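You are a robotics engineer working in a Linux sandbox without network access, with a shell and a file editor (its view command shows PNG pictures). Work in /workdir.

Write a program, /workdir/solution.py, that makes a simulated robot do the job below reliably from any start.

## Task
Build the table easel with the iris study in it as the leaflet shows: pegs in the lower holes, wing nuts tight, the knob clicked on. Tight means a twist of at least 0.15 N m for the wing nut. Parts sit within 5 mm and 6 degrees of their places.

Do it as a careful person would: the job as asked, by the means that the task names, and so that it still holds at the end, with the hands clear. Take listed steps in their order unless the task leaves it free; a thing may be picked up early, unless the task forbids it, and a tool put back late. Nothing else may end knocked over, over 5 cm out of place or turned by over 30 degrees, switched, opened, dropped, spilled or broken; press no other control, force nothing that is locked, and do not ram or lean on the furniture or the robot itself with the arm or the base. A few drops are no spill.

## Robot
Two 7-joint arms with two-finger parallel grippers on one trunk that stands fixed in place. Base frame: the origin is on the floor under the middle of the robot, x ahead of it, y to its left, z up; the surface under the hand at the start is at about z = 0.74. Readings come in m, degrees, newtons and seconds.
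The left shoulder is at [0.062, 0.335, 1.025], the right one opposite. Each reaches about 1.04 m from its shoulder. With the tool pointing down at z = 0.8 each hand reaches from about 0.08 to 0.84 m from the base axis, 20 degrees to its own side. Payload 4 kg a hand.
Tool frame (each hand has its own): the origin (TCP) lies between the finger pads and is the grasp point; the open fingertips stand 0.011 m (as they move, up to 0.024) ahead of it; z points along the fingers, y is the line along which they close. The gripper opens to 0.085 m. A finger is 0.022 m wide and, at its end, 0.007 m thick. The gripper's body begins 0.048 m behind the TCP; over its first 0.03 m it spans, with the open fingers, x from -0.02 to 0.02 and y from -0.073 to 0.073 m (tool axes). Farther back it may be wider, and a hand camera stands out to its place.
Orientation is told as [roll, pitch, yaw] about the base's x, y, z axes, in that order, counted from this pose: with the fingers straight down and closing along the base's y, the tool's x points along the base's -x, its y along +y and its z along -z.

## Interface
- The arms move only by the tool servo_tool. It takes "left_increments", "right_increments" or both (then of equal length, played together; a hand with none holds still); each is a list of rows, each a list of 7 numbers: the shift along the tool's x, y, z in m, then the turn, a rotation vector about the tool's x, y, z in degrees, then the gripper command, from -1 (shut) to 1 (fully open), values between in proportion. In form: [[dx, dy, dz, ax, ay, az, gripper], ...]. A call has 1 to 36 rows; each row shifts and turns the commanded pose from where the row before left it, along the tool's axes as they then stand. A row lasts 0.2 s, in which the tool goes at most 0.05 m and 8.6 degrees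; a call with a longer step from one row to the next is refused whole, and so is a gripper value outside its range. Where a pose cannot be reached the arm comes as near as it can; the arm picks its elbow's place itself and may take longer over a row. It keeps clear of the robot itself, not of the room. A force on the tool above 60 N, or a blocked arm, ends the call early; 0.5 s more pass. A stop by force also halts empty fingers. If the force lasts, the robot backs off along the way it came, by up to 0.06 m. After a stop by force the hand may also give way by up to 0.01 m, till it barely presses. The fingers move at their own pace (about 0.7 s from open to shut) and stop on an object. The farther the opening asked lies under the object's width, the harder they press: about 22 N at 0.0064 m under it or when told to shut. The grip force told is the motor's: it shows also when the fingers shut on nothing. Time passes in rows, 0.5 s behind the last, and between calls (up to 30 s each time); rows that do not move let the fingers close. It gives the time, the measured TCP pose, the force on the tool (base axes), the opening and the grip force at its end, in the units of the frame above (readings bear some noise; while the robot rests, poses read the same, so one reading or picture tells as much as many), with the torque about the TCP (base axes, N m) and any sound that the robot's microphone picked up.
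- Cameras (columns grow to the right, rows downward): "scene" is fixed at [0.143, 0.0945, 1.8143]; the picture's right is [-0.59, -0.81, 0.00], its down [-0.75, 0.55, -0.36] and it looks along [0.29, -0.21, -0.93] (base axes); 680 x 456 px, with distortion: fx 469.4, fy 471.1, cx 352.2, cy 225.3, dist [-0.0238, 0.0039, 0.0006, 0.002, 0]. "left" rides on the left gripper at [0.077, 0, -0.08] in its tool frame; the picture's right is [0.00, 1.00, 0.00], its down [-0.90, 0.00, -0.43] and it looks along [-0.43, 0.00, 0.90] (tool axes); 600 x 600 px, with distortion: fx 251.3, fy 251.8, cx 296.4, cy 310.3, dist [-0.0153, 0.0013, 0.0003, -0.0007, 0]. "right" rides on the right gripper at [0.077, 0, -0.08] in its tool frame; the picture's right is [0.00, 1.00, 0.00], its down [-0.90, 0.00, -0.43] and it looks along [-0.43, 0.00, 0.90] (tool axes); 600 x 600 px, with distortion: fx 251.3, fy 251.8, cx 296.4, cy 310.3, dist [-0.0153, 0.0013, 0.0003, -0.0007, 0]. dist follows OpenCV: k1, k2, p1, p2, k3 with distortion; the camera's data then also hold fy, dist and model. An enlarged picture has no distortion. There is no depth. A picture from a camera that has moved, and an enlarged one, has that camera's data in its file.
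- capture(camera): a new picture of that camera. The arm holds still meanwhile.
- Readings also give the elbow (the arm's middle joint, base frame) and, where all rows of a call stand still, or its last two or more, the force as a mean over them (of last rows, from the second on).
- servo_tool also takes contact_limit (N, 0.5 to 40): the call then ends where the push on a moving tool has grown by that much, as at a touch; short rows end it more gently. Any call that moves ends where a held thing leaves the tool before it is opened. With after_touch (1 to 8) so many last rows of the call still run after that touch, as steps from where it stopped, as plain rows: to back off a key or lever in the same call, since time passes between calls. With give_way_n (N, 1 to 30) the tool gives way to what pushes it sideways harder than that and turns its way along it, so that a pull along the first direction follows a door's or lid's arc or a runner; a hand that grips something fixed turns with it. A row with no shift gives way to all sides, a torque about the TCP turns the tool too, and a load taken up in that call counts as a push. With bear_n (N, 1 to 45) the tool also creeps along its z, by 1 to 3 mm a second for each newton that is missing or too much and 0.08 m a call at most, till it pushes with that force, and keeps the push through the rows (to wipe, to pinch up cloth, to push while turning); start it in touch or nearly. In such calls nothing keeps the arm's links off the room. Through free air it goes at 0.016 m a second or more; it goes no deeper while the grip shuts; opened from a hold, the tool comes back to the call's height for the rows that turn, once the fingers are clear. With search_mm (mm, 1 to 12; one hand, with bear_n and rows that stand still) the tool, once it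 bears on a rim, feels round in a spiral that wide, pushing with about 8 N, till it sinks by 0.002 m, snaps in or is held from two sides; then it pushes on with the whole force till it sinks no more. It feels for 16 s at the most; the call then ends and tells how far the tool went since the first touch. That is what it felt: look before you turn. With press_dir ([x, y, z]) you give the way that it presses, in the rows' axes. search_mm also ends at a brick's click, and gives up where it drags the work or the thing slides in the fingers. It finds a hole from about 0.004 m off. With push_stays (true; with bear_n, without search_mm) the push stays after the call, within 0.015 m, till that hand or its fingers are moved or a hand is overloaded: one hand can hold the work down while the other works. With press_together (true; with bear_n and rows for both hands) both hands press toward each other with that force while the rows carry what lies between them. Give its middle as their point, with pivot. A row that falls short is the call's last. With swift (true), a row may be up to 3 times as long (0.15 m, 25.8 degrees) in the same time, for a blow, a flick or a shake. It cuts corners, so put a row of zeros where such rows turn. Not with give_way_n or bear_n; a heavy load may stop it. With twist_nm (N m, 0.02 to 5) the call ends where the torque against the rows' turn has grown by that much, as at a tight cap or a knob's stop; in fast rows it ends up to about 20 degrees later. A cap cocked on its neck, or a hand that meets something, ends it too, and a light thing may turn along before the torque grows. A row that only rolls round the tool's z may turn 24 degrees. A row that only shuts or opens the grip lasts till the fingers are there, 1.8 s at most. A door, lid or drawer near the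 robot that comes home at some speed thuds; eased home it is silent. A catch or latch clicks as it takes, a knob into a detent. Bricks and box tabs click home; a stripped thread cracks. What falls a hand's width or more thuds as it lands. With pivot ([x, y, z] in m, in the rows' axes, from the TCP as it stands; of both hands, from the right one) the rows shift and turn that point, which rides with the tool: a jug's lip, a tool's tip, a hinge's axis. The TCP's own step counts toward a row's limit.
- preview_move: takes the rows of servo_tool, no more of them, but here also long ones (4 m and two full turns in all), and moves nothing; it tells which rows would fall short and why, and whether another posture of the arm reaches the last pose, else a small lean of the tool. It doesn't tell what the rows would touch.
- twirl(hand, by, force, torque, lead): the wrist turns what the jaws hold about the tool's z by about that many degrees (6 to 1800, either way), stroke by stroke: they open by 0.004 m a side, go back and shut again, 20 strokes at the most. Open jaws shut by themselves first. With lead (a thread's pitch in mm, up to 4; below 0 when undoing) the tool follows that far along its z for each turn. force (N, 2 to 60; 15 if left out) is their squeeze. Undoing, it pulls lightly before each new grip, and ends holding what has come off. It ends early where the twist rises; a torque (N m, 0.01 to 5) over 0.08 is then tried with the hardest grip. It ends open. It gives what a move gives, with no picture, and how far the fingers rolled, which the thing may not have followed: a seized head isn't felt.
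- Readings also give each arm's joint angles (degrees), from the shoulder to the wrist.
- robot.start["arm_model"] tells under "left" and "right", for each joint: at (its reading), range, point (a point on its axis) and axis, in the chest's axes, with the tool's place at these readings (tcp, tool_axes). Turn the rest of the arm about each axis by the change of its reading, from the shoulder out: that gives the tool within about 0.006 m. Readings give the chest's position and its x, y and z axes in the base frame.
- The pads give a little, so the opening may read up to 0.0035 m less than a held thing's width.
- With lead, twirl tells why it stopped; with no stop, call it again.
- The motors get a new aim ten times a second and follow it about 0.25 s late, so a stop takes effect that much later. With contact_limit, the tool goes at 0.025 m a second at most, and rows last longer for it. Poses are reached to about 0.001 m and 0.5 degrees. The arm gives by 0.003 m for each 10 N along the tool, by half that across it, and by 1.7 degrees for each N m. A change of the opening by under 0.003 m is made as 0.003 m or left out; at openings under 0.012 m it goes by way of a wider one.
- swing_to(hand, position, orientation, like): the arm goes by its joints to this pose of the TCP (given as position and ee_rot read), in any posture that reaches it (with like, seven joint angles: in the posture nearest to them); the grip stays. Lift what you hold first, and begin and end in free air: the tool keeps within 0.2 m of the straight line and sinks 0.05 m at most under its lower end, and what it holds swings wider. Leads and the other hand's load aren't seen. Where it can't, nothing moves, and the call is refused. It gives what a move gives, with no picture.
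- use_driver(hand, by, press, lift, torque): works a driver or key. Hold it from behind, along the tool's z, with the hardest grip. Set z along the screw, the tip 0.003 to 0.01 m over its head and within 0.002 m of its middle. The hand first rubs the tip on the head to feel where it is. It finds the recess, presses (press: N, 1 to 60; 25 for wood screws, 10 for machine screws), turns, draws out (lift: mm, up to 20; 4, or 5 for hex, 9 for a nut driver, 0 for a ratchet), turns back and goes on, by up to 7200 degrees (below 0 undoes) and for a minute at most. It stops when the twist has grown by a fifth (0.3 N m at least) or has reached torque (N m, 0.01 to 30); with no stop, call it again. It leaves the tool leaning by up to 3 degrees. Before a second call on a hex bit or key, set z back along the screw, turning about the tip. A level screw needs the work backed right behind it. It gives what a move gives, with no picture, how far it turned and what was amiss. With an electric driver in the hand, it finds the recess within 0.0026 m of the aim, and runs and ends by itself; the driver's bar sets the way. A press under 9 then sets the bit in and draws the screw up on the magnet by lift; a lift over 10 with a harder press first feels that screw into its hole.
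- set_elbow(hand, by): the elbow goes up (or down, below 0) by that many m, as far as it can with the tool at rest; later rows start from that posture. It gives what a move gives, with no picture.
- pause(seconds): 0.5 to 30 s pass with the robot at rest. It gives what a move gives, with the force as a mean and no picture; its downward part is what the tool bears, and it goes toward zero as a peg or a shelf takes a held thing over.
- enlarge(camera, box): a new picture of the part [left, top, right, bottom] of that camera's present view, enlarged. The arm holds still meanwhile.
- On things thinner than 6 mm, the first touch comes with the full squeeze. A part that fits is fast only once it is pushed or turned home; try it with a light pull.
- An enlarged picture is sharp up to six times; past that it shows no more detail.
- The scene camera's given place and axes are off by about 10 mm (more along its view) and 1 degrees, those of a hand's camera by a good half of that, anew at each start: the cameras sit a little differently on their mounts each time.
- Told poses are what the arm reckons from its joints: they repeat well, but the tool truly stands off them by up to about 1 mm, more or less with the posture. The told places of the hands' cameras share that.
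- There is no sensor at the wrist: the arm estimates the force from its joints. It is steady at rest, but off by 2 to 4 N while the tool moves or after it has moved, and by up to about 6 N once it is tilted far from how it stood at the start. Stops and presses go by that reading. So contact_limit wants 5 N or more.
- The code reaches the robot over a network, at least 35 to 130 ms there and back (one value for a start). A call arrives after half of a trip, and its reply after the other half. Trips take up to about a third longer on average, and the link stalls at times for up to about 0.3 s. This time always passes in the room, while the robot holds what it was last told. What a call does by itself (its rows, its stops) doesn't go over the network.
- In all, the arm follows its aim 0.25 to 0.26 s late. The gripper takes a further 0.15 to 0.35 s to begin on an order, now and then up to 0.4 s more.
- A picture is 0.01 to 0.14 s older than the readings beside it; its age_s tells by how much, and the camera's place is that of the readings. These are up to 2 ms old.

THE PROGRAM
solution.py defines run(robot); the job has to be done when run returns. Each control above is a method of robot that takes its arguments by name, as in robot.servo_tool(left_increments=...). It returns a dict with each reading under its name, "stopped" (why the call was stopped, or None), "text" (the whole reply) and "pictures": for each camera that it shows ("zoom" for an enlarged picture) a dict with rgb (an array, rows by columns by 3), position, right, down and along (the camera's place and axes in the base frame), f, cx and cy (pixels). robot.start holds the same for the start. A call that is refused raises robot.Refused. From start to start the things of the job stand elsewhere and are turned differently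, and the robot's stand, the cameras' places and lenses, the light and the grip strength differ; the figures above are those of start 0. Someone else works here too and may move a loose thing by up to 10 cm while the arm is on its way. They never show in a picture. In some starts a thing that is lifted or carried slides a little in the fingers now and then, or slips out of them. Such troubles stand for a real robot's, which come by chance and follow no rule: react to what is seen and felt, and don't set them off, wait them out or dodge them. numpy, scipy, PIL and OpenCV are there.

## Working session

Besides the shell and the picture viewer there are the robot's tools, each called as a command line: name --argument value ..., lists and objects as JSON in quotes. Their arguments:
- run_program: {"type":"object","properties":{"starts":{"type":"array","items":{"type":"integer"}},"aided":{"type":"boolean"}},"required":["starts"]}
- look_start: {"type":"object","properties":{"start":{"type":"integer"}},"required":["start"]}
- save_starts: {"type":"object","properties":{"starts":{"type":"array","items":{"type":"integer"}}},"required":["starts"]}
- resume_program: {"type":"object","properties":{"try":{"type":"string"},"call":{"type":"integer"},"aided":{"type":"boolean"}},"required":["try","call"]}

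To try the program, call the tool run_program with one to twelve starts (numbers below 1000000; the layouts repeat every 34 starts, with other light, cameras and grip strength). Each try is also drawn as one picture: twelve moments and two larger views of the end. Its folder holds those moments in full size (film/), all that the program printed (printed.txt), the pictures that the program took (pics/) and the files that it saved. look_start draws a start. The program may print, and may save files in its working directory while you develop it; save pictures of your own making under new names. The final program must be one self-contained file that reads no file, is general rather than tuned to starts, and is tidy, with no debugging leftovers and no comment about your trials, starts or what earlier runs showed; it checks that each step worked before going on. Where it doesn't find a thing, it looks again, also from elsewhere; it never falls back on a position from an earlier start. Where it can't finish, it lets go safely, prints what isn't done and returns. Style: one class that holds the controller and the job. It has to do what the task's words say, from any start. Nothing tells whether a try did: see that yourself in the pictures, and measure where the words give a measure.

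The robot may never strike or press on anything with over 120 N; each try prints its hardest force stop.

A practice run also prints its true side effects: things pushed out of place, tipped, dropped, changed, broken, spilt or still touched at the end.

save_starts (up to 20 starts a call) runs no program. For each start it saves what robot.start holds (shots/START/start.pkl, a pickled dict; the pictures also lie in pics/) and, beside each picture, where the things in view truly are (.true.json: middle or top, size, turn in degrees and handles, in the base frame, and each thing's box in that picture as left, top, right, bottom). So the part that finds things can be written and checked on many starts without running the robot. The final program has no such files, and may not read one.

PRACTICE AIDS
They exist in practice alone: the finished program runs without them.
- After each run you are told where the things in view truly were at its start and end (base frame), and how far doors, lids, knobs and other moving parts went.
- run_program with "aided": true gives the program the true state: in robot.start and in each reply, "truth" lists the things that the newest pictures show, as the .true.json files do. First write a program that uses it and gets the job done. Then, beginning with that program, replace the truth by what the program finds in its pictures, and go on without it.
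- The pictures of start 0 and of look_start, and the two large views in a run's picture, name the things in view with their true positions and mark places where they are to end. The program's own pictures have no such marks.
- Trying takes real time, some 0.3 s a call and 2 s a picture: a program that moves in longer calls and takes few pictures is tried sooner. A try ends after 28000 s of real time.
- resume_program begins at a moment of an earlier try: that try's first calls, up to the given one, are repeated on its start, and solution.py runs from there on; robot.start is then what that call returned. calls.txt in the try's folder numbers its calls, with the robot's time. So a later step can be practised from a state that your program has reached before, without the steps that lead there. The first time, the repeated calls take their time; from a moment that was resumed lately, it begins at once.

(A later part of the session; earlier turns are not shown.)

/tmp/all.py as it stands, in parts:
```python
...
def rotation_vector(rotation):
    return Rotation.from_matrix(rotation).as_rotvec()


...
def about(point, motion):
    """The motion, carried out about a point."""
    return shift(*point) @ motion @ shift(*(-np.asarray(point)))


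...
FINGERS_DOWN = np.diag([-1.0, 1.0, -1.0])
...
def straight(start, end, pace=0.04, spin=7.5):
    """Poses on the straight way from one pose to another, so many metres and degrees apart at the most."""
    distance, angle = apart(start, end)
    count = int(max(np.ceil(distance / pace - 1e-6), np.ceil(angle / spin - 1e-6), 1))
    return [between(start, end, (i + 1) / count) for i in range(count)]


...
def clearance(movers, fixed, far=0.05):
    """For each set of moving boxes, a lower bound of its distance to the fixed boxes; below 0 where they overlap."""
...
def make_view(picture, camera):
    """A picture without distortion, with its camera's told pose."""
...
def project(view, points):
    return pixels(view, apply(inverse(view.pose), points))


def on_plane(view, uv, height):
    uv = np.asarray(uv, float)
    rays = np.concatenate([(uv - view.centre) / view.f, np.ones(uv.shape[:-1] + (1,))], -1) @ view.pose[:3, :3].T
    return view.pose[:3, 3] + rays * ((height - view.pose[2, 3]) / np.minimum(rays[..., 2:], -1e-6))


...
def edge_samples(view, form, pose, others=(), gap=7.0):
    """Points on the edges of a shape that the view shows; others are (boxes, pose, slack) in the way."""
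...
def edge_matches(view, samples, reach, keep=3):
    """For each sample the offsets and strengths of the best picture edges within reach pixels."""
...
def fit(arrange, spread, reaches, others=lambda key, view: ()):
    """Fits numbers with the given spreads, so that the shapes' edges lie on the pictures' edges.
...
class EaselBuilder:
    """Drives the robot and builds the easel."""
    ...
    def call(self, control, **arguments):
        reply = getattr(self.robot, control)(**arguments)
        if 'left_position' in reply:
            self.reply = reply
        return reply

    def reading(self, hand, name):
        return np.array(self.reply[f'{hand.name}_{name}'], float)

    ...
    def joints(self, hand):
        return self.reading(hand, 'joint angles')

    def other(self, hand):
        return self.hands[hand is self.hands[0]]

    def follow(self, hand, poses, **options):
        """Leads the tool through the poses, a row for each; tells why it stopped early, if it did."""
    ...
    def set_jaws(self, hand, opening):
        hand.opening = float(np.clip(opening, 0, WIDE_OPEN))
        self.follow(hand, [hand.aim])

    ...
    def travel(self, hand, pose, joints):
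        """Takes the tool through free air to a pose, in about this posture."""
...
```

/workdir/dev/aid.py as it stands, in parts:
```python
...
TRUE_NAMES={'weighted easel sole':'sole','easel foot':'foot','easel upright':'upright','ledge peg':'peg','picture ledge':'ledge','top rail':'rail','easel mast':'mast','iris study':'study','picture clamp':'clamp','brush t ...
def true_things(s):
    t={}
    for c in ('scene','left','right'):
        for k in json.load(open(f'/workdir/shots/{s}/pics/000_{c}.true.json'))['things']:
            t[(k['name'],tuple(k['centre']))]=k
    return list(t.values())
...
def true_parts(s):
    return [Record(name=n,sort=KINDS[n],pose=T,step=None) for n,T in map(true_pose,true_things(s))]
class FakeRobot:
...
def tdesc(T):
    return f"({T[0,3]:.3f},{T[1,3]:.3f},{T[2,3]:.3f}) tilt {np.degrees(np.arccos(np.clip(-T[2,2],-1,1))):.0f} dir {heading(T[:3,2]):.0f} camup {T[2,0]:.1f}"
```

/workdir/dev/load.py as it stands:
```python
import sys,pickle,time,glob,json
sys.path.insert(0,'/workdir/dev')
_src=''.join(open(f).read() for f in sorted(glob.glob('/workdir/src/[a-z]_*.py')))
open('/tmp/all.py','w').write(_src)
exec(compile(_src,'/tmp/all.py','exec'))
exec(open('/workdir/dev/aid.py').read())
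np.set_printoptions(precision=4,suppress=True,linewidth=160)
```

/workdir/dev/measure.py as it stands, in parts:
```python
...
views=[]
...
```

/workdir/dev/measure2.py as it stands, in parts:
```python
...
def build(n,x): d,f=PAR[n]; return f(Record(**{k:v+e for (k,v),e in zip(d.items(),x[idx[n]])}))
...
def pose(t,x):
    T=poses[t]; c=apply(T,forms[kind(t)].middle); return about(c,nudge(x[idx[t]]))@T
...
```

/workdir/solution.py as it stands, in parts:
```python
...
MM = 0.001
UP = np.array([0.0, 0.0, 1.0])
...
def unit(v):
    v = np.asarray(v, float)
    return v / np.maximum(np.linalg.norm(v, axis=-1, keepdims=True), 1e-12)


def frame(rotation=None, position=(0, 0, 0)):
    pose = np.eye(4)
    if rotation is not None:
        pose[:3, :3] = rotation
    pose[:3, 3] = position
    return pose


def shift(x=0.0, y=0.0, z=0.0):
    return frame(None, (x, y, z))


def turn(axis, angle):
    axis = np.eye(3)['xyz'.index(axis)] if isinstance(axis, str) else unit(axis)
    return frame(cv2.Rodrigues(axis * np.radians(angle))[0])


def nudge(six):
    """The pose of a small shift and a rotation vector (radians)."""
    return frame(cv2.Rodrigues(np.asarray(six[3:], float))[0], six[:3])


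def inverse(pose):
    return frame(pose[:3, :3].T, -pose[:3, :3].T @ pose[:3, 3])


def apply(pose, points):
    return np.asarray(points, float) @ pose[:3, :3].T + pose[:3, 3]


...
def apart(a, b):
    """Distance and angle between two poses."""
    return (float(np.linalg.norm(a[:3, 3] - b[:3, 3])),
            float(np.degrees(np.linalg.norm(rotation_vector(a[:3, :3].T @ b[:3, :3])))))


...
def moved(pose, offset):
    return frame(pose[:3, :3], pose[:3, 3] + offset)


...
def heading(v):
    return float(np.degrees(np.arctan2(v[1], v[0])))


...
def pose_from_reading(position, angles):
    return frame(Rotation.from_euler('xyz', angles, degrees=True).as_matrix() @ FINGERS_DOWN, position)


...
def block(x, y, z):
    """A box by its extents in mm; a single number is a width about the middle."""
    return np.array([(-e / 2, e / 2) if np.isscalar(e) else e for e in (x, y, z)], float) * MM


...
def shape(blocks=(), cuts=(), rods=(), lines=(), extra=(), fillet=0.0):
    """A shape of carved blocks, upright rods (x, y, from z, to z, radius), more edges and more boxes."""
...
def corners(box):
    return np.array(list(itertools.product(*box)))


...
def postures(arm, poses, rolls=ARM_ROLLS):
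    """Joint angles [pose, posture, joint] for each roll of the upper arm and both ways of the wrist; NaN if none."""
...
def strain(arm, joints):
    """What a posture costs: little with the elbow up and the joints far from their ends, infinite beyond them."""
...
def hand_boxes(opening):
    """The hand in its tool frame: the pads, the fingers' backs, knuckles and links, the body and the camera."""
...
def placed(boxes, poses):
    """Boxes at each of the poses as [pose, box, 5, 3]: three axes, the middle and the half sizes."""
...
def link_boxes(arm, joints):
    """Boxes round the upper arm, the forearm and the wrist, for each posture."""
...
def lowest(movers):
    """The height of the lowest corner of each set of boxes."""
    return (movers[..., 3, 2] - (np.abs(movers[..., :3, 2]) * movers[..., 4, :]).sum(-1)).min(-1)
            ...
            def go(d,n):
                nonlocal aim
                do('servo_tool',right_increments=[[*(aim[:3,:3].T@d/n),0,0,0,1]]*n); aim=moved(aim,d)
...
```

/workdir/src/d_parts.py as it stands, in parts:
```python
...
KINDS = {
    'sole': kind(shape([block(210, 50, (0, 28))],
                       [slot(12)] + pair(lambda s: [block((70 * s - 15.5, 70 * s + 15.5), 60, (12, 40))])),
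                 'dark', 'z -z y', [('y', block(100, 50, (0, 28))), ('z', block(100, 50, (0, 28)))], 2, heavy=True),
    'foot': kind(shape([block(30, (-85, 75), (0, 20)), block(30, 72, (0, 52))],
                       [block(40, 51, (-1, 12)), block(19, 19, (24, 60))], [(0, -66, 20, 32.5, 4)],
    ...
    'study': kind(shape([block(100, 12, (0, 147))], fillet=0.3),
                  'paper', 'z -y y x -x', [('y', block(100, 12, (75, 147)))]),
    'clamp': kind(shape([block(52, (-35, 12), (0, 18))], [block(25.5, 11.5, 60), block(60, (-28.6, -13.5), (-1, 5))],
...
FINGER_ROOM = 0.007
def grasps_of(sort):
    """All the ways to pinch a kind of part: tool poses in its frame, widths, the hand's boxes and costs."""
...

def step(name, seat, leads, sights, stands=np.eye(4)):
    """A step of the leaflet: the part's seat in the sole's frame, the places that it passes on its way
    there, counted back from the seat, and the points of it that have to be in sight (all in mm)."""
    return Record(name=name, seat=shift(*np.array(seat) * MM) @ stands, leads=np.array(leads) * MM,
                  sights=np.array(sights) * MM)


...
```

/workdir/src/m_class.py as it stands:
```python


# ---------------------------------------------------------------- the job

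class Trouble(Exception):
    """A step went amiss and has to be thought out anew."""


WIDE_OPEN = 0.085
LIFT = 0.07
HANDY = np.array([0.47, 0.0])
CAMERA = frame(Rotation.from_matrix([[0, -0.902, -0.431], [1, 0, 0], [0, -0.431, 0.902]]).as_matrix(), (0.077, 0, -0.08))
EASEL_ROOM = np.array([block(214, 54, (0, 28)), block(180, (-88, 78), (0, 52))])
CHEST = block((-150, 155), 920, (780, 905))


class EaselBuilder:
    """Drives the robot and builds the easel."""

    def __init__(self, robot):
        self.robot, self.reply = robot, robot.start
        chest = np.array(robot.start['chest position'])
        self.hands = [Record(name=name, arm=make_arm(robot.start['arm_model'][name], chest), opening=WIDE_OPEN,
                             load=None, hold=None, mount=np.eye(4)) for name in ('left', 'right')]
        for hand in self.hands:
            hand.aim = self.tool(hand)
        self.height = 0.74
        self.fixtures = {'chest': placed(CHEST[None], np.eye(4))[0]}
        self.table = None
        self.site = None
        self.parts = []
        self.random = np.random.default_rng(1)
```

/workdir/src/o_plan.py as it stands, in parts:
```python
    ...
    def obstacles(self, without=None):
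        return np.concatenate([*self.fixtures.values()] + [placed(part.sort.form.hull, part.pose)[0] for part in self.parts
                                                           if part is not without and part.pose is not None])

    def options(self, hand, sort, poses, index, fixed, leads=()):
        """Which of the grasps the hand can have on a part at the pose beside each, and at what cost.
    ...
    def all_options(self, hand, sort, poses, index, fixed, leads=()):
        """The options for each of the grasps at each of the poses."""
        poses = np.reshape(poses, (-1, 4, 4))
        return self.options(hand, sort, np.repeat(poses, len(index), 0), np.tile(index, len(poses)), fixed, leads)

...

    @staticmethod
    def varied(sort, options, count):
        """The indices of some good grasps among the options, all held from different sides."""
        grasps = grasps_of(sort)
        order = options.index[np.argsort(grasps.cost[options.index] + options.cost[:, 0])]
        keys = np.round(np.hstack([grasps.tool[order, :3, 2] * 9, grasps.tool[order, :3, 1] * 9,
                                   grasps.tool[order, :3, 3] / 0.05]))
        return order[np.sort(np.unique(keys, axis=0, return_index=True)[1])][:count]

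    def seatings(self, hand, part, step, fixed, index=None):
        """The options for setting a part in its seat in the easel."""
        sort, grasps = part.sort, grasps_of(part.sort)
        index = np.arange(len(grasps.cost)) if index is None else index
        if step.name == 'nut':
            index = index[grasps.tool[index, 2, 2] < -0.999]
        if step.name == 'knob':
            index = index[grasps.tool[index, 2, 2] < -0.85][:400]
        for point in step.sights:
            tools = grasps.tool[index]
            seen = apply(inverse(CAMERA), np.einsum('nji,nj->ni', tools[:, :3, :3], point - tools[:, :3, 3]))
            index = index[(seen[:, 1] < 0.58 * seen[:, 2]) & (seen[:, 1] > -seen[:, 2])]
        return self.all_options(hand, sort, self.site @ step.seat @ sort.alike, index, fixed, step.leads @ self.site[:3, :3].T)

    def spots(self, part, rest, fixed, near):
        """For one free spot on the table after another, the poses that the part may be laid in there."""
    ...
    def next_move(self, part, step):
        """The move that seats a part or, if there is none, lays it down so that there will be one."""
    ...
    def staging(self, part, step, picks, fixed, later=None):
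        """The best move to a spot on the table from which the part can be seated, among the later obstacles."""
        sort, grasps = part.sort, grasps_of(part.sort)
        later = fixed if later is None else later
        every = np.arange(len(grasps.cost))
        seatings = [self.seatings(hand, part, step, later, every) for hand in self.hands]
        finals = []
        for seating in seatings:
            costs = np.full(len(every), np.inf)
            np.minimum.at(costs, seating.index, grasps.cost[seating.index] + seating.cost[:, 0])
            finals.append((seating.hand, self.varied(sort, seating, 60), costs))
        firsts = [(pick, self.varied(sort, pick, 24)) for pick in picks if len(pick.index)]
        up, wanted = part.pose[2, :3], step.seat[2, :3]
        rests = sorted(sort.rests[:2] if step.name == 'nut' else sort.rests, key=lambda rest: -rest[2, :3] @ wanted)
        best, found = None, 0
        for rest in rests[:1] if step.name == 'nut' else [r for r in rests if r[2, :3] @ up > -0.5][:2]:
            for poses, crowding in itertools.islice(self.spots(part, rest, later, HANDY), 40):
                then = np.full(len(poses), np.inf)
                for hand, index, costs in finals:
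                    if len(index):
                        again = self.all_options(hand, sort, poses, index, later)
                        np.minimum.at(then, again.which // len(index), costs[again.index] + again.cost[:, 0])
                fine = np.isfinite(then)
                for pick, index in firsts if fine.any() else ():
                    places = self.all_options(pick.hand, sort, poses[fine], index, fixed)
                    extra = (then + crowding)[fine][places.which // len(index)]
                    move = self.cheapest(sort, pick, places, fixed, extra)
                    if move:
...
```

```bash
cd /workdir && python3 - <<'EOF'
s=open('src/d_parts.py').read()
s=s.replace("[('y', block(100, 12, (75, 147)))]","[('y', block(100, 12, (121, 147)))]")
old=s[s.index('def step('):]
s=s.replace(old,'''def step(name, seat, mates, leads, sights=(), stands=np.eye(4)):
    """A step of the leaflet, in the sole's frame and in mm.

    mates are the earlier steps whose parts take this one, each with the point where it enters. leads
    are the offsets that the part passes, counted back from its seat; sights its points that have to be seen.
    """
    return Record(name=name, seat=shift(*np.array(seat) * MM) @ stands, leads=np.array(leads) * MM,
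                  mates=[(number, np.array(point) * MM) for number, point in mates], sights=np.array(sights) * MM)


SIDES = ((0, -70), (1, 70))
LEAFLET = (
    [step('sole', (0, 0, 0), [], [(0, 0, 30)])]
    + [step('foot', (x, 0, 0), [(0, (x, 0, 28))], [(0, 0, 32)]) for _, x in SIDES]
    + [step('upright', (x, 0, 24), [(1 + i, (x, 0, 52))], [(0, 0, 34)], [(0, 0, 0), (0, 0, -20)]) for i, x in SIDES]
    + [step('peg', (x, -9, 82), [(3 + i, (x, -9, 82))], [(0, -23, 0), (0, -45, 0)], [(0, 0, -25)], turn('x', 90))
       for i, x in SIDES]
    + [step('trough', (0, -66, 20), [(1 + i, (x, -66, 33)) for i, x in SIDES], [(0, 0, 19), (0, -15, 45)]),
       step('ledge', (0, 0, 89), [(3 + i, (x, 0, 202)) for i, x in SIDES], [(0, 0, 142)]),
       step('rail', (0, 0, 202), [(3 + i, (x, 0, 225)) for i, x in SIDES], [(0, 0, 29)])]
    + [step('nut', (x, 0, 214), [(3 + i, (x, 0, 225))], [(0, 0, 17)]) for i, x in SIDES]
    + [step('mast', (0, 0, 12), [(9, (0, 0, 214))], [(0, 0, 208)], [(0, 0, 0), (0, 0, -20)]),
       step('study', (0, -21.2, 94), [(8, (0, -21.2, 105))], [(0, 0, 17), (0, -40, 25)]),
       step('clamp', (0, 0, 236), [(12, (0, 0, 260))], [(0, 0, 39)]),
       step('knob', (0, 0, 260), [(12, (0, 0, 269))], [(0, 0, 15)])])
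''')
open('src/d_parts.py','w').write(s)
s=open('src/o_plan.py').read()
old=s[s.index('    @staticmethod\n    def varied'):s.index('    def seatings')]
s=s.replace(old,'''    @staticmethod
    def varied(sort, options, rest, count):
        """The indices of some good and unlike grasps among the options that also suit the part lying so."""
        grasps = grasps_of(sort)
        order = options.index[np.argsort(grasps.cost[options.index] + options.cost[:, 0])]
        tools = rest @ grasps.tool[order]
        order = order[(lowest(placed(grasps.boxes[order], tools)) > 0.0016) & (tools[:, 2, 2] < 0)]
        keys = np.round(np.hstack([grasps.tool[order, :3, 2] * 9, grasps.tool[order, :3, 1] * 9,
                                   grasps.tool[order, :3, 3] / 0.05]))
        return order[np.sort(np.unique(keys, axis=0, return_index=True)[1])][:count]

''')
s=s.replace("""            finals.append((seating.hand, self.varied(sort, seating, 60), costs))
        firsts = [(pick, self.varied(sort, pick, 24)) for pick in picks if len(pick.index)]
""","""            finals.append((seating, costs))
""")
s=s.replace("""            for poses, crowding in itertools.islice(self.spots(part, rest, later, HANDY), 40):
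                then = np.full(len(poses), np.inf)
                for hand, index, costs in finals:
""","""            firsts = [(pick, self.varied(sort, pick, rest, 24)) for pick in picks]
            firsts = [(pick, index) for pick, index in firsts if len(index)]
            seconds = [(seating.hand, self.varied(sort, seating, rest, 24), costs) for seating, costs in finals]
            if not firsts or not any(len(index) for _, index, _ in seconds):
                continue
            for poses, crowding in itertools.islice(self.spots(part, rest, later, HANDY), 40):
                then = np.full(len(poses), np.inf)
                for hand, index, costs in seconds:
""")
open('src/o_plan.py','w').write(s)
s=open('src/m_class.py').read()
s=s.replace("""            hand.aim = self.tool(hand)
""","""            hand.aim = self.tool(hand)
            hand.lens = make_view(robot.start['pictures'][hand.name], hand.name)
            hand.camera = inverse(hand.aim) @ hand.lens.told
        self.scene = make_view(robot.start['pictures']['scene'], 'scene')
        self.scene_mount = np.eye(4)
""")
s=s.replace("        self.parts = []\n","        self.parts = []\n        self.built = {}\n")
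open('src/m_class.py','w').write(s)
EOF
cat > src/p_look.py <<'EOF'

    # ------------------------------------------------------------ measuring in pictures

    def picture(self, hand, points=None, margin=12):
        """A new view from a hand's camera (from the scene camera for no hand), enlarged round the points."""
        lens = hand.lens if hand else self.scene
        tool = self.tool(hand) if hand else self.scene.told
        mount = hand.mount if hand else self.scene_mount
        lens.pose = tool @ mount @ hand.camera if hand else tool @ mount
        size = lens.size
        if points is not None:
            uv = np.clip(project(lens, points), 0, size - 1)
            share = float(np.clip(((np.ptp(uv, axis=0) + 2 * margin) / size).max(), 1 / 5, 1))
        if points is None or share > 0.9:
            view = make_view(self.call('capture', camera=lens.camera)['pictures'][lens.camera], lens.camera)
        else:
            low = np.clip((uv.min(0) + uv.max(0) - share * size) / 2, 0, size * (1 - share))
            box = np.concatenate([low, low + share * size]).astype(int).tolist()
            view = make_view(self.call('enlarge', camera=lens.camera, box=box)['pictures']['zoom'], lens.camera)
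        view.hand, view.tool, view.mounted = hand, tool, inverse(tool) @ view.told
        view.pose = tool @ mount @ view.mounted
        for each in self.hands:
            boxes = hand_boxes(float(self.reading(each, 'opening')))
            view.blockers.append((boxes[:9] if each is hand else boxes, self.tool(each), 0.0))
            for link in link_boxes(each.arm, self.joints(each))[0] if each is not hand else ():
                view.blockers.append((np.stack([-link[4], link[4]], 1)[None], frame(link[:3].T, link[3]), 0.0))
        return view

    def adjust(self, views, groups, reach, shown=None):
        """Fits groups of parts to the views; each group is (parts, pivot, spreads in mm and degrees).

        The result tells the new poses, and for each part how many samples were in sight and matched.
        reach is how far off, in metres, the parts may appear at first.
        """
        parts = list({id(part): part for members, _, _ in groups for part in members}.values())
        spreads = np.array([spread for _, _, spread in groups], float) * ([MM] * 3 + [np.pi / 180] * 3)
        free, starts = spreads > 0, [view.pose for view in views]
        pivots = [(pivot, inverse(pivot)) for _, pivot, _ in groups]
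        poses = {}

        def arrange(numbers):
            sixes = np.zeros(spreads.shape)
            sixes[free] = numbers
            poses.update({id(part): part.pose for part in parts})
            for (members, _, _), (pivot, back), six in zip(groups[::-1], pivots[::-1], sixes[::-1]):
                motion = pivot @ nudge(six) @ back
                poses.update({id(part): motion @ poses[id(part)] for part in members})
            return [(part, view, start, part.sort.form, poses[id(part)]) for view, start in zip(views, starts)
                    for part in shown or parts]

        def others(part, _):
            return [(each.sort.form.solids, poses.get(id(each), each.pose), -0.0004) for each in self.parts
                    if each is not part and each.pose is not None
                    and np.linalg.norm(each.pose[:3, 3] - part.pose[:3, 3]) < 0.35]

        near = np.median([np.linalg.norm(apply(p.pose, p.sort.form.middle) - starts[0][:3, 3]) for p in shown or parts])
        widest = float(np.clip(reach * views[0].f / near, 3, 30))
        result = fit(arrange, spreads[free], [r for r in (widest, widest / 2, widest / 4) if r > 3] + [3, 2], others)
        sights = arrange(result.numbers)
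        result.poses = dict(poses)
        result.seen = {id(part): (0, 0.0) for part in parts}
        for (part, *_), (count, share) in zip(sights, result.support):
            before = result.seen[id(part)]
            result.seen[id(part)] = (before[0] + count, (before[0] * before[1] + count * share) / max(before[0] + count, 1))
        self.sketch(views, sights, others, result)
        return result

    def sketch(self, views, sights, others, result):
        pass
EOF
cat >> dev/aid.py <<'EOF'
def draw_fit(view,items,result=None,label=''):
    im=view.image[:,:,::-1].copy()
    for form,T,oth in items:
        s=edge_samples(view,form,T,oth,gap=5)
        if not len(s.uv): continue
        off,st=edge_matches(view,s,2); ok=((np.abs(off)<1.5)&(st>0)).any(1)
        for u,k in zip(s.uv,ok): cv2.circle(im,tuple(np.round(u*16).astype(int)),14,(0,255,0) if k else (255,0,255),-1,cv2.LINE_AA,4)
    cv2.putText(im,label,(4,im.shape[0]-6),0,.5,(0,255,255),1)
    return im
EOF
cat > build.sh <<'EOF'
#!/bin/bash
# usage: build.sh [dev files...]
cd /workdir; cat src/[a-z]_*.py "$@" > solution.py; python3 -c "import ast;ast.parse(open('/workdir/solution.py').read())"; wc -l solution.py
EOF
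chmod +x build.sh
cat > dev/lab.py <<'EOF'

class Lab(EaselBuilder):
    count=0
    def log(s,*a):
        print(f"[{s.reply['time']:.0f}]",*[np.round(x,2) if isinstance(x,(np.ndarray,float)) else x for x in a])
    def sketch(s,views,sights,others,result):
        for v in views:
            s.count+=1
            cv2.imwrite(f'fit{s.count:03d}.png',draw_fit(v,[(f,T,others(p,v)) for p,vv,_,f,T in sights if vv is v],label=f't={s.reply["time"]:.0f} n={result.count} {result.share:.2f}'))
    def setup0(s):
        s.parts=true_parts(0)
        s.table=Record(pose=shift(.235,.235,.74),depth=.7)
        s.fixtures['leaflet']=placed(block((720,900),(-540,-70),(740,1040))[None],np.eye(4))[0]
        s.fixtures['wall']=placed(block((935,1200),3000,(0,2000))[None],np.eye(4))[0]
        st=[p for p in s.parts if p.name=='study'][0]
        s.fixtures['stand']=placed(block(72,52,(-6,13))[None],st.pose)[0]
        s.site=s.parts[0].pose.copy(); s.parts[0].step=LEAFLET[0]; s.built[0]=s.parts[0]
    def save(s):
        pickle.dump(dict(parts=[(p.name,p.pose,None if p.step is None else [i for i,x in enumerate(LEAFLET) if x is p.step][0]) for p in s.parts],site=s.site,
            hands=[(h.aim,h.opening,None if h.load is None else [i for i,p in enumerate(s.parts) if p is h.load][0],h.hold,h.mount,getattr(h,'width',0),h.camera,h.lens) for h in s.hands],scene=s.scene,fixtures=s.fixtures,table=s.table),open('state.pkl','wb'))
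    def restore(s,f):
        d=pickle.load(open(f,'rb'))
        s.parts=[Record(name=n,sort=KINDS[n],pose=T,step=None if i is None else LEAFLET[i]) for n,T,i in d['parts']]
        s.built={i:p for p,(_,_,i) in zip(s.parts,d['parts']) if i is not None}
        s.site,s.fixtures,s.table=d['site'],d['fixtures'],d['table']
        for h,x in zip(s.hands,d['hands']):
            h.aim,h.opening,i,h.hold,h.mount,h.width,h.camera,h.lens=x; h.load=None if i is None else s.parts[i]
    def state(s,h,tag=''):
        r=s.reply; extra=r['text'].split('\n')
        s.log(tag,'pos',s.tool(h)[:3,3]*1e3,'F',s.reading(h,'force'),'T',s.reading(h,'wrist_torque'),'open',float(s.reading(h,'opening'))*1e3,float(s.reading(h,'gripper_force')),r['stopped'],[l for l in extra if not l.startswith(('left_','right_','chest','time'))])
    def truth(s,*names):
        r=s.call('capture',camera='scene')
        for k in r.get('truth',[]):
            if TRUE_NAMES.get(k['name']) in names: s.log('  true',{a:b for a,b in k.items() if a not in('box','size')})
    def park(s,h):
        T=pose_from_reading([.33,.42 if h.name=='left' else -.47,1.12],[0,0,60 if h.name=='left' else -70])
        Q=postures(h.arm,T[None])[0]; c=strain(h.arm,Q)+np.abs(np.nan_to_num(Q)-s.joints(h)).max(1)/200
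        if apart(s.tool(h),T)[0]>.01: s.travel(h,T,Q[c.argmin()])
    def pick(s,part,m):
        h=m.hand; s.park(s.other(h)); h.opening=WIDE_OPEN
        s.travel(h,moved(part.pose@m.tool,LIFT*UP),m.pick)
        v=s.picture(h,apply(part.pose,corners(part.sort.form.bounds)),25)
        r=s.adjust([v],[([part],shift(*apply(part.pose,part.sort.form.middle)),(5,5,.3,0,0,4))],.005)
        s.log('look',part.name,r.numbers*1e3,r.count,r.share); part.pose=r.poses[id(part)]
        T=part.pose@m.tool; h.opening=min(m.width+FINGER_ROOM,WIDE_OPEN)
        s.follow(h,straight(h.aim,moved(T,.05*UP))+straight(moved(T,.05*UP),moved(T,.025*UP),.008))
        st=s.go(h,T,.005,contact_limit=8)
        s.set_jaws(h,0); s.state(h,'grip')
        h.load,h.width,h.hold=part,m.width,inverse(s.tool(h))@part.pose; h.hold[1,3]=inverse(m.tool)[1,3]
        s.follow(h,straight(h.aim,moved(h.aim,.01*UP),.005)+straight(moved(h.aim,.01*UP),moved(h.aim,LIFT*UP),.02)); s.state(h,'lifted')
    def let_go(s,h,exit):
        part=h.load; part.pose=s.tool(h)@h.hold; h.load=None
        s.set_jaws(h,h.width+FINGER_ROOM); s.go(h,moved(h.aim,exit),.015)
    def lay(s,m):
        h=m.hand; T=m.goal@inverse(h.hold)
        s.travel(h,moved(T,LIFT*UP),m.place); s.go(h,moved(T,.008*UP),.02); s.go(h,T,.004,contact_limit=6); s.state(h,'laid')
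        s.let_go(h,m.exit)
    def target(s,step):
        goals=[s.built[n].pose@inverse(LEAFLET[n].seat) for n,_ in step.mates]
        if len(goals)==1: return goals[0]
        pts=[apply(g,p) for g,(_,p) in zip(goals,step.mates)]
        T=turn('z',heading(pts[1]-pts[0])); T[:3,3]=np.mean(pts,0)-T[:3,:3]@np.mean([p for _,p in step.mates],0)
        return T
    def measure(s,h,step,reach=.003):
        part=h.load; tool=s.tool(h); part.pose=tool@h.hold
        mates=[s.built[n] for n,_ in step.mates]
        pts=np.concatenate([apply(s.site,p+corners(block(60,60,60))) for _,p in step.mates]+[apply(part.pose,corners(part.sort.form.bounds))]*(step.name not in('upright','mast','study')))
        v=s.picture(h,pts)
        groups=[([part],tool,(1.5,.5,1.5,.4,2,.4)),(list(s.built.values()),s.site,(2,2,.4,0,0,1))]
        groups+=[([p],p.pose@shift(0,0,.014),(.4,.4,0,1,1,1) if p.name in('upright','mast') else (.4,.4,0,0,0,.5)) for p in mates if p.name!='sole']
        r=s.adjust([v],groups,reach)
        for p in [part,*s.built.values()]: p.pose=r.poses[id(p)]
        s.site=s.built[0].pose; h.hold=inverse(tool)@part.pose
        s.log('measure',part.name,r.numbers*1e3,'err',r.error[:10]*1e3,[(p.name,r.seen[id(p)][0],round(r.seen[id(p)][1],2)) for p in [part,*s.built.values()]])
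    def hover(s,m,part):
        h,step=m.hand,m.step; s.sym=inverse(s.site@step.seat)@m.goal
        T=m.goal@inverse(h.hold)
        s.travel(h,moved(T,s.site[:3,:3]@step.leads[-1]),m.place)
        if len(step.leads)>1: s.go(h,moved(T,s.site[:3,:3]@step.leads[0]),.01)
        for i in range(2):
            s.measure(h,step); s.go(h,s.at(h,step,1),.005)
    def at(s,h,step,share,extra=0):
        return s.target(step)@shift(*(step.leads[0]*share-unit(step.leads[0])*extra))@step.seat@s.sym@inverse(h.hold)
    def left(s,h,step):
        return (inverse(s.target(step)@step.seat@s.sym)@s.tool(h)@h.hold)[:3,3]*1e3
    def seated(s,n,m):
        p=m.hand.load; s.let_go(m.hand,m.exit); p.step=LEAFLET[n]; s.built[n]=p
    def choose(s,n):
        step=LEAFLET[n]
        return min([p for p in s.parts if p.name==step.name and p.step is None],key=lambda p:np.linalg.norm((p.pose-s.site@step.seat)[:3,3]))
    def fetch(s,n):
        p=s.choose(n)
        for i in range(3):
            m=s.next_move(p,LEAFLET[n]); s.log(p.name,m.hand.name,'seat' if m.step else 'stage',m.cost,m.width,m.tool[:3,3]*1e3,tdesc(p.pose@m.tool),'|',tdesc(m.goal@m.tool))
            s.pick(p,m)
            if m.step: break
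            s.lay(m)
        s.hover(m,p); return m
    def clear(s,p,n):
        fixed=s.obstacles(p); ev=np.arange(len(grasps_of(p.sort).cost))
        later=np.concatenate([fixed]+[placed(KINDS[x.name].form.hull,s.site@x.seat)[0] for x in LEAFLET[:n]])
        m=s.staging(p,LEAFLET[n],[s.all_options(h,p.sort,p.pose,ev,fixed) for h in s.hands],fixed,later)
        s.log('clear',p.name,m.hand.name,m.cost,m.width,tdesc(p.pose@m.tool),'|',tdesc(m.goal@m.tool))
        s.pick(p,m); s.lay(m)
EOF
cat > dev/t1.py <<'EOF'

def run(robot):
    s=Lab(robot); s.setup0()
    for h,x in zip(s.hands,([1.6,.4,2.5,0,0,0],[2.9,-3.8,-6.3,.44,-.46,.08])):
        h.mount=h.camera@nudge(np.r_[np.array(x[:3])*MM,np.radians(x[3:])])@inverse(h.camera)
    try:
        s.clear(s.parts[13],11); s.clear(s.parts[15],15); s.truth('nut','knob')
    finally: s.save()
EOF
cat dev/measure2.py | head -40
```

```text
exec(open('/workdir/dev/measure.py').read().split("if __name__")[0])
import time
poses={t:truth_pose(kind(t),k,forms[kind(t)]) for t,k in things.items()}
def oth(t,v): return [(forms[kind(u)].solids,T,-.0005) for u,T in poses.items() if u!=t]+[(np.array([block(60,40,(-6,16))]),poses['study11'],0)]
mount={}
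for h in ('left','right'):
    vs=[v for v in views if v.camera==h]
    def arr(x): return [(v.tag[:-1],v,v.told@nudge(x),forms[kind(v.tag[:-1])],poses[v.tag[:-1]]) for v in vs]
    t0=time.time(); r=fit(arr,[.006]*3+[.012]*3,[60,40,25,15,8,5],oth); print(h,r.numbers*1e3,r.share,time.time()-t0)
    mount[h]=nudge(r.numbers)
# joint
tags=list(things); idx={}; x0=[]; sp=[]
def add(name,s): idx[name]=slice(len(sp),len(sp)+len(s)); sp.extend(s)
for h in mount: add(h,[.003]*3+[.01]*3)
for t in tags:
    if kind(t) in('peg','nut'): add(t,[.0006]*3+[.1]*3)
    else: add(t,[.0005,.0005,.00005,.0005,.0005,.008])
for v in views: add(v.tag+'v',[.0003]*3+[.0006]*3)
FIX={'sole':'L W H','foot':'W H','upright':'W D','ledge':'L H','rail':'L H','trough':'L W H','mast':'W D','clamp':'W H','study':'W D H','knob':'H'}
for n,(d,f) in PAR.items(): add(n,[.01 if k in FIX.get(n,'').split() else (.2 if k=='fil' else 2.) for k in d])
sp=np.array(sp); x=np.zeros(len(sp))
def build(n,x): d,f=PAR[n]; return f(Record(**{k:v+e for (k,v),e in zip(d.items(),x[idx[n]])}))
def cam(v,x): return v.told@mount[v.camera]@nudge(x[idx[v.camera]])@nudge(x[idx[v.tag+'v']])
def pose(t,x):
    T=poses[t]; c=apply(T,forms[kind(t)].middle); return about(c,nudge(x[idx[t]]))@T
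for reach in (25,16,12,8,6,4,3,3):
    F={n:build(n,x) for n in PAR}
    FP={}
    for n in PAR:
        for i in range(idx[n].start,idx[n].stop):
            y=x.copy(); y[i]+=1e-3; FP[i]=build(n,y)
    rows=[];offs=[];strs=[];W=[]
    for v in views:
      for t in tags:
        n=kind(t)
        if t!=v.tag[:-1] and (reach>12 or n=='study'): continue
        v.pose=cam(v,x); T=pose(t,x)
        s=edge_samples(v,F[n],T,oth(t,v)+[(np.array([block(40,(-75,-40),(-60,14)),block(40,(40,75),(-60,14))]),v.told@inverse(frame(np.array([[0,1,0],[-0.902,0,-0.431],[-0.431,0,0.902]]).T,[.077,0,-.08])),-.008)],gap=5)
        if len(s.uv)<15: continue
        J=np.zeros((len(s.uv),len(sp)))
```

```bash
cd /workdir && cat > src/q_calib.py <<'EOF'

    def viewpoint(self, hands, point, distance, unlike=(), slants=(0, 20, 40)):
        """A hand, and a free pose and posture for it, that shows a point well from that far; None if there is none.

        The tool is turned by 80 degrees at least from the poses in unlike.
        """
        best = Record(cost=np.inf)
        for hand in hands:
            sight = hand.camera[:3, :3] @ unit((0, -0.3, 1))
            tools, costs = [], []
            for slant, yaw in itertools.product(slants, range(0, 360, 30)):
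                for side in range(0, 360, 45) if slant else (0,):
                    tool = turn((np.cos(np.radians(side)), np.sin(np.radians(side)), 0), slant) @ turn('z', yaw)
                    tool = tool @ frame(FINGERS_DOWN)
                    tool[:3, 3] = point - tool[:3, :3] @ (hand.camera[:3, 3] + sight * distance)
                    if all(apart(tool, pose)[1] >= 80 for pose in unlike):
                        tools.append(tool)
                        costs.append(slant / 25)
            if not tools:
                continue
            tools = np.array(tools)
            joints = postures(hand.arm, tools)
            cost = strain(hand.arm, joints) + np.abs(np.nan_to_num(joints) - self.joints(hand)).max(2) / 120
            boxes = placed(hand_boxes(WIDE_OPEN), tools)
            free = (clearance(boxes, self.obstacles(hand.load)) > 0.03) & (lowest(boxes) > self.height + 0.03)
            cost += np.where(free, costs, np.inf)[:, None]
            i, k = np.unravel_index(cost.argmin(), cost.shape)
            if cost[i, k] < best.cost:
                best = Record(cost=cost[i, k], hand=hand, pose=tools[i], joints=joints[i, k])
        return best if np.isfinite(best.cost) else None

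    def calibrate(self, views, reaches):
        """Fits together how the cameras sit on their mounts and where the loose parts lie."""
        parts = [part for part in self.parts if part.pose is not None]
        cameras = [hand for hand in (None, *self.hands) if any(view.hand is hand for view in views)]
        spreads = [s for hand in cameras for s in ([0.006] * 3 + [0.01] * 3 if hand else [0.012] * 3 + [0.02] * 3)]
        spreads += [s for view in views for s in ([0.0003] * 3 + [0.0006] * 3 if view.hand else [1e-6] * 6)]
        spreads += [0.02, 0.02, 0.03] + [0.003, 0.003, 0.05] * len(parts)
        middles = [apply(part.pose, part.sort.form.middle) for part in parts]
        mounts, poses = {}, {}

        def arrange(numbers):
            sixes, threes = np.split(numbers, [6 * (len(cameras) + len(views))])
            sixes, threes = sixes.reshape(-1, 6), threes.reshape(-1, 3)
            common = about(np.mean(middles, 0), nudge((*threes[0, :2], 0, 0, 0, threes[0, 2])))
            for part, middle, (x, y, yaw) in zip(parts, middles, threes[1:]):
                poses[id(part)] = common @ about(middle, nudge((x, y, 0, 0, 0, yaw))) @ part.pose
            for hand, six in zip(cameras, sixes):
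                mounts[id(hand)] = (hand.mount @ hand.camera @ nudge(six) @ inverse(hand.camera) if hand
                                    else self.scene_mount @ nudge(six))
            eyes = [view.tool @ nudge(six) @ mounts[id(view.hand)] @ view.mounted
                    for view, six in zip(views, sixes[len(cameras):])]
            return [(part, views[i], eyes[i], part.sort.form, poses[id(part)]) for i, part in pairs]

        def others(part, _):
            return [(each.sort.form.solids, poses[id(each)], -0.0004) for each in parts
                    if each is not part and np.linalg.norm(each.pose[:3, 3] - part.pose[:3, 3]) < 0.25]

        pairs = [(i, part) for i, view in enumerate(views) for part in parts
                 if len(edge_samples(view, part.sort.form, part.pose).uv) > 12 and part.name not in ('peg', 'nut', 'knob')]
        result = fit(arrange, spreads, reaches, others)
        self.sketch(views, arrange(result.numbers), others, result)
        for part in parts:
            part.pose = poses[id(part)]
        for hand in filter(None, cameras):
            hand.mount = mounts[id(hand)]
        self.scene_mount = mounts.get(id(None), self.scene_mount)
        for view in views:
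            view.pose = view.tool @ mounts[id(view.hand)] @ view.mounted
        return result
EOF
cat > /tmp/t2.py <<'EOF'
exec(open('/workdir/dev/load.py').read())
print(set(k['foot_top_z'][0] for s in range(36) for k in true_things(s) if 'sole' in k['name']))
for s in (2,18,33,17):
    pics=pickle.load(open(f'/workdir/runs/009_start{s}/pics.pkl','rb'))
    for sub in ([0,1,2,3],[0,1,2],[0,1,3],[0,2]):
      b=EaselBuilder(FakeRobot(s)); 
      for h in b.hands:
        b.parts=true_parts(s); views=[]
        for tag,cam,p,T in [x for x in pics if x[0]=='cal' and x[1]==h.name]:
            v=make_view(p,cam); v.hand,v.tool,v.mounted=h,T,inverse(T)@v.told; v.blockers.append((hand_boxes(.085)[:9],T,0)); views.append(v)
        if len(views)<4: continue
        views=[views[i] for i in sub]
        t=time.time(); r=b.calibrate(views,[24,16,10,6,4,3,2]); M=inverse(h.camera)@h.mount@h.camera
        e=np.array([(p.pose-q.pose)[:2,3] for p,q in zip(b.parts,true_parts(s))])
        print(s,h.name,sub,(M[:3,3]*1e3).round(2),np.degrees(rotation_vector(M[:3,:3])).round(2),(r.error[:3]*1e3).round(2),np.degrees(r.error[3:6]).round(2),round(r.share,2),np.median(e*1e3,0).round(1),round(time.time()-t,1))
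EOF
python3 /tmp/t2.py
```

```text
{0.74}
2 left [0, 1, 2, 3] [ 0.73  4.79 -1.01] [ 0.18  0.06 -0.06] [0.4  0.29 0.23] [0.04 0.09 0.16] 0.92 [-0.2 -0.4] 0.9
2 right [0, 1, 2, 3] [0.54 2.7  0.53] [-0.13  0.27  0.23] [0.32 0.32 0.23] [0.05 0.07 0.12] 0.95 [-0.5 -0.5] 0.9
2 left [0, 1, 2] [ 0.8   4.69 -1.  ] [ 0.18 -0.02  0.14] [0.43 0.34 0.26] [0.05 0.16 0.41] 0.91 [-0.3 -0.7] 0.6
2 right [0, 1, 2] [0.32 2.56 0.39] [-0.15  0.36  0.08] [0.42 0.34 0.25] [0.05 0.18 0.39] 0.95 [-0.3 -0.3] 0.6
2 left [0, 1, 3] [ 0.83  5.08 -0.89] [ 0.2   0.05 -0.04] [0.48 0.4  0.29] [0.05 0.1  0.16] 0.92 [-0.2 -0.6] 0.7
2 right [0, 1, 3] [0.89 2.62 0.76] [-0.14  0.22  0.24] [0.47 0.47 0.3 ] [0.06 0.09 0.12] 0.94 [-0.5 -0.4] 0.7
2 left [0, 2] [ 0.54  4.66 -0.91] [0.19 0.07 0.03] [0.73 0.4  0.31] [0.06 0.25 0.49] 0.9 [-0.2 -0.5] 0.4
2 right [0, 2] [0.4  2.84 0.35] [-0.11  0.32  0.15] [0.56 0.42 0.31] [0.07 0.24 0.49] 0.95 [-0.5 -0.5] 0.5
18 left [0, 1, 2, 3] [-1.58 -9.5   2.22] [-0.49 -0.09 -0.32] [0.36 0.26 0.23] [0.04 0.08 0.12] 0.95 [0.  0.4] 0.9
18 right [0, 1, 2, 3] [-5.97 -0.56 -0.57] [-0.06 -0.05  0.37] [0.35 0.36 0.24] [0.05 0.07 0.1 ] 0.94 [-0.1 -0.7] 0.8
18 left [0, 1, 2] [-1.54 -9.24  2.24] [-0.41 -0.1  -0.34] [0.43 0.32 0.25] [0.05 0.16 0.37] 0.95 [0.1 0.5] 0.6
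18 right [0, 1, 2] [-6.22 -0.43 -0.58] [-0.01  0.04  0.13] [0.47 0.41 0.27] [0.06 0.19 0.41] 0.94 [-0.7 -0.4] 0.6
18 left [0, 1, 3] [-1.96 -9.46  2.33] [-0.52 -0.06 -0.35] [0.48 0.36 0.3 ] [0.05 0.09 0.12] 0.96 [-0.  0.] 0.7
18 right [0, 1, 3] [-5.92 -0.63 -0.49] [-0.07 -0.03  0.39] [0.46 0.51 0.32] [0.06 0.08 0.11] 0.94 [-0.3 -0.5] 0.7
18 left [0, 2] [-1.11 -9.28  2.3 ] [-0.42 -0.21 -0.14] [0.67 0.37 0.3 ] [0.05 0.24 0.49] 0.95 [0.2 0.2] 0.5
18 right [0, 2] [-6.24 -0.23 -0.53] [0.02 0.05 0.11] [0.61 0.55 0.33] [0.09 0.24 0.49] 0.94 [-0.7 -0.4] 0.4
33 left [0, 1, 2, 3] [ 7.21 -0.32  6.8 ] [-0.27  0.21  0.46] [0.35 0.28 0.23] [0.04 0.08 0.14] 0.84 [-0.7  0.6] 0.9
33 right [0, 1, 2, 3] [ 3.66  0.01 -4.82] [ 0.16 -0.1  -0.45] [0.34 0.34 0.23] [0.05 0.07 0.11] 0.92 [-0.5  1.1] 0.9
33 left [0, 1, 2] [ 7.25 -0.04  6.99] [-0.19  0.32  0.09] [0.37 0.33 0.26] [0.05 0.15 0.39] 0.85 [0.8 1. ] 0.7
33 right [0, 1, 2] [ 3.98  0.   -4.76] [ 0.17 -0.27 -0.07] [0.45 0.37 0.27] [0.06 0.18 0.4 ] 0.93 [-0.3  0.5] 0.6
33 left [0, 1, 3] [ 7.04 -0.22  6.85] [-0.26  0.21  0.49] [0.43 0.37 0.29] [0.05 0.09 0.15] 0.84 [-0.8  0.5] 0.7
33 right [0, 1, 3] [ 3.85 -0.05 -4.76] [ 0.14 -0.14 -0.44] [0.46 0.46 0.3 ] [0.06 0.08 0.11] 0.92 [-0.5  1.1] 0.7
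33 left [0, 2] [ 7.24 -0.43  7.06] [-0.26  0.32  0.13] [0.65 0.39 0.31] [0.06 0.24 0.49] 0.93 [-0.3  1.1] 0.5
33 right [0, 2] [ 3.75  0.17 -4.73] [ 0.21 -0.2  -0.17] [0.62 0.48 0.32] [0.08 0.24 0.49] 0.94 [-0.4  0.6] 0.5
17 left [0, 1, 2, 3] [ 0.31 -0.29  6.37] [-0.03 -0.03  0.01] [0.24 0.22 0.22] [0.03 0.05 0.09] 0.95 [-0.2 -0.1] 1.0
17 right [0, 1, 2, 3] [  0.76  -2.91 -20.5 ] [0.19 0.3  0.  ] [0.28 0.23 0.22] [0.03 0.06 0.11] 0.82 [-0.1 -0.8] 1.0
17 left [0, 1, 2] [ 0.2  -0.33  6.33] [-0.02  0.05 -0.18] [0.29 0.24 0.25] [0.03 0.13 0.29] 0.96 [ 0.3 -0.4] 0.7
17 right [0, 1, 2] [  0.63  -3.08 -20.12] [ 0.2   0.29 -0.01] [0.34 0.25 0.25] [0.03 0.13 0.3 ] 0.77 [ 0.4 -3. ] 0.8
17 left [0, 1, 3] [0.19 0.02 6.51] [-0.   -0.04  0.06] [0.35 0.33 0.27] [0.04 0.06 0.1 ] 0.95 [-0.3 -0.2] 0.8
17 right [0, 1, 3] [  0.74  -3.26 -20.08] [ 0.14  0.32 -0.03] [0.38 0.32 0.3 ] [0.04 0.07 0.12] 0.71 [ 0.2 -1.4] 0.8
17 left [0, 2] [ 0.47 -0.42  6.16] [-0.05 -0.03 -0.02] [0.52 0.28 0.31] [0.04 0.23 0.49] 0.96 [-0.2 -0.1] 0.5
17 right [0, 2] [  0.87  -2.75 -20.54] [0.23 0.23 0.09] [0.61 0.31 0.29] [0.04 0.23 0.49] 0.83 [0.5 1.4] 0.6
```

```bash
cd /workdir && sed -i 's/(\[0.006\] \* 3 + \[0.01\] \* 3 if hand else \[0.012\] \* 3 + \[0.02\] \* 3)/np.array([6, 6, 12, 10, 10, 10]) * (MM if hand else 2 * MM)/' src/q_calib.py && cat >> dev/lab.py <<'EOF'
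    def calib0(s):
        for h in s.hands:
            s.park(s.other(h)); views=[]; poses=[]
            for slants in ((0,),(0,20),(40,)):
                w=s.viewpoint([h],np.array([.48,-.08,.75]),.31,poses,slants)
                s.travel(h,w.pose,w.joints); poses.append(w.pose)
                views.append(s.picture(h,on_plane(Record(**{**vars(h.lens),'pose':w.pose@h.camera}),[[120,50],[480,410]],.74),0))
            r=s.calibrate(views,[24,16,10,6,4,3,2]); s.log('calib',h.name,r.numbers[:6]*1e3,r.error[:6]*1e3,r.share)
    def push(s,m,extra=.001,limit=6,pace=.004):
        h,step=m.hand,m.step
        st=s.go(h,s.at(h,step,0,extra),pace,contact_limit=limit); s.state(h,'pushed'); s.log('  left',s.left(h,step)); return st
EOF
cat > dev/t1.py <<'EOF'

def run(robot):
    s=Lab(robot); s.setup0()
    try:
        s.calib0()
        s.clear(s.parts[13],11); s.clear(s.parts[15],15); s.truth('nut','knob')
        m=s.fetch(1); s.push(m); s.measure(m.hand,m.step)
        h=m.hand
        s.go(h,moved(h.aim,-.004*UP),.001,contact_limit=20); s.state(h,'press'); s.log('  left',s.left(h,m.step))
        s.go(h,moved(h.aim,.006*UP),.001,contact_limit=8); s.state(h,'pull'); s.log('  left',s.left(h,m.step))
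        s.push(m,.004,15); s.seated(1,m); s.truth('foot','sole')
    finally: s.save()
EOF
./build.sh dev/aid.py dev/lab.py dev/t1.py
```

```text
1351 solution.py
```

run_program --starts '[0]' --aided true

```text
start 0: the program crashed; ended at 29 s after 14 calls; force stops 0; side effects: none; picture: runs/010_start0/film.png
truly, at the start (base frame, m): weighted easel sole middle [0.485, -0.125, 0.754], turned -90.0 degrees; easel foot middle [0.414, 0.034, 0.766], turned 82.0 degrees; easel upright middle [0.514, 0.099, 0.749], turned -90.0 degrees; ledge peg middle [0.286, -0.081, 0.747], turned -109.0 degrees; easel foot middle [0.636, -0.227, 0.766], turned -174.0 degrees; easel upright middle [0.473, -0.322, 0.749], turned -108.0 degrees; ledge peg middle [0.331, -0.154, 0.747], turned -92.0 degrees; picture ledge middle [0.597, -0.527, 0.748], turned -55.0 degrees; top rail middle [0.325, -0.37, 0.746], turned 79.0 degrees; easel mast middle [0.487, 0.135, 0.752], turned -178.0 degrees; iris study middle [0.635, -0.021, 0.819], turned -99.0 degrees; picture clamp middle [0.386, -0.092, 0.749], turned -3.0 degrees; brush trough middle [0.468, 0.185, 0.748], turned 178.0 degrees; wing nut middle [0.553, -0.205, 0.746], turned -150.0 degrees; wing nut middle [0.286, -0.156, 0.746], turned -89.0 degrees; mast knob middle [0.42, -0.214, 0.748], turned -109.0 degrees
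truly, at the end (base frame, m): weighted easel sole middle [0.485, -0.125, 0.754], turned -90.0 degrees; easel foot middle [0.414, 0.034, 0.766], turned 82.0 degrees; easel upright middle [0.514, 0.099, 0.749], turned -90.0 degrees; ledge peg middle [0.286, -0.081, 0.747], turned -109.0 degrees; easel foot middle [0.636, -0.227, 0.766], turned -174.0 degrees; easel upright middle [0.473, -0.322, 0.749], turned -108.0 degrees; ledge peg middle [0.331, -0.154, 0.747], turned -92.0 degrees; picture ledge middle [0.597, -0.527, 0.748], turned -55.0 degrees; top rail middle [0.325, -0.37, 0.746], turned 79.0 degrees; easel mast middle [0.487, 0.135, 0.752], turned -178.0 degrees; iris study middle [0.635, -0.021, 0.819], turned -99.0 degrees; picture clamp middle [0.386, -0.092, 0.749], turned -3.0 degrees; brush trough middle [0.468, 0.185, 0.748], turned 178.0 degrees; wing nut middle [0.553, -0.205, 0.746], turned -150.0 degrees; wing nut middle [0.286, -0.156, 0.746], turned -89.0 degrees; mast knob middle [0.42, -0.214, 0.748], turned -109.0 degrees
[12] calib left [ 1.41  0.83  2.55 -2.89 -2.96 -0.47] [0.3  0.31 0.24 0.86 1.18 1.81] 0.92
[29] calib right [  2.29  -3.87  -6.51   3.48 -12.21   6.86] [0.37 0.3  0.24 0.81 1.47 1.8 ] 0.9
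Traceback (most recent call last):
  File "solution.py", line 1345, in run
    s.clear(s.parts[13],11); s.clear(s.parts[15],15); s.truth('nut','knob')
    ~~~~~~~^^^^^^^^^^^^^^^^
  File "solution.py", line 1327, in clear
    s.log('clear',p.name,m.hand.name,m.cost,m.width,tdesc(p.pose@m.tool),'|',tdesc(m.goal@m.tool))
                         ^^^^^^
AttributeError: 'NoneType' object has no attribute 'hand'
```

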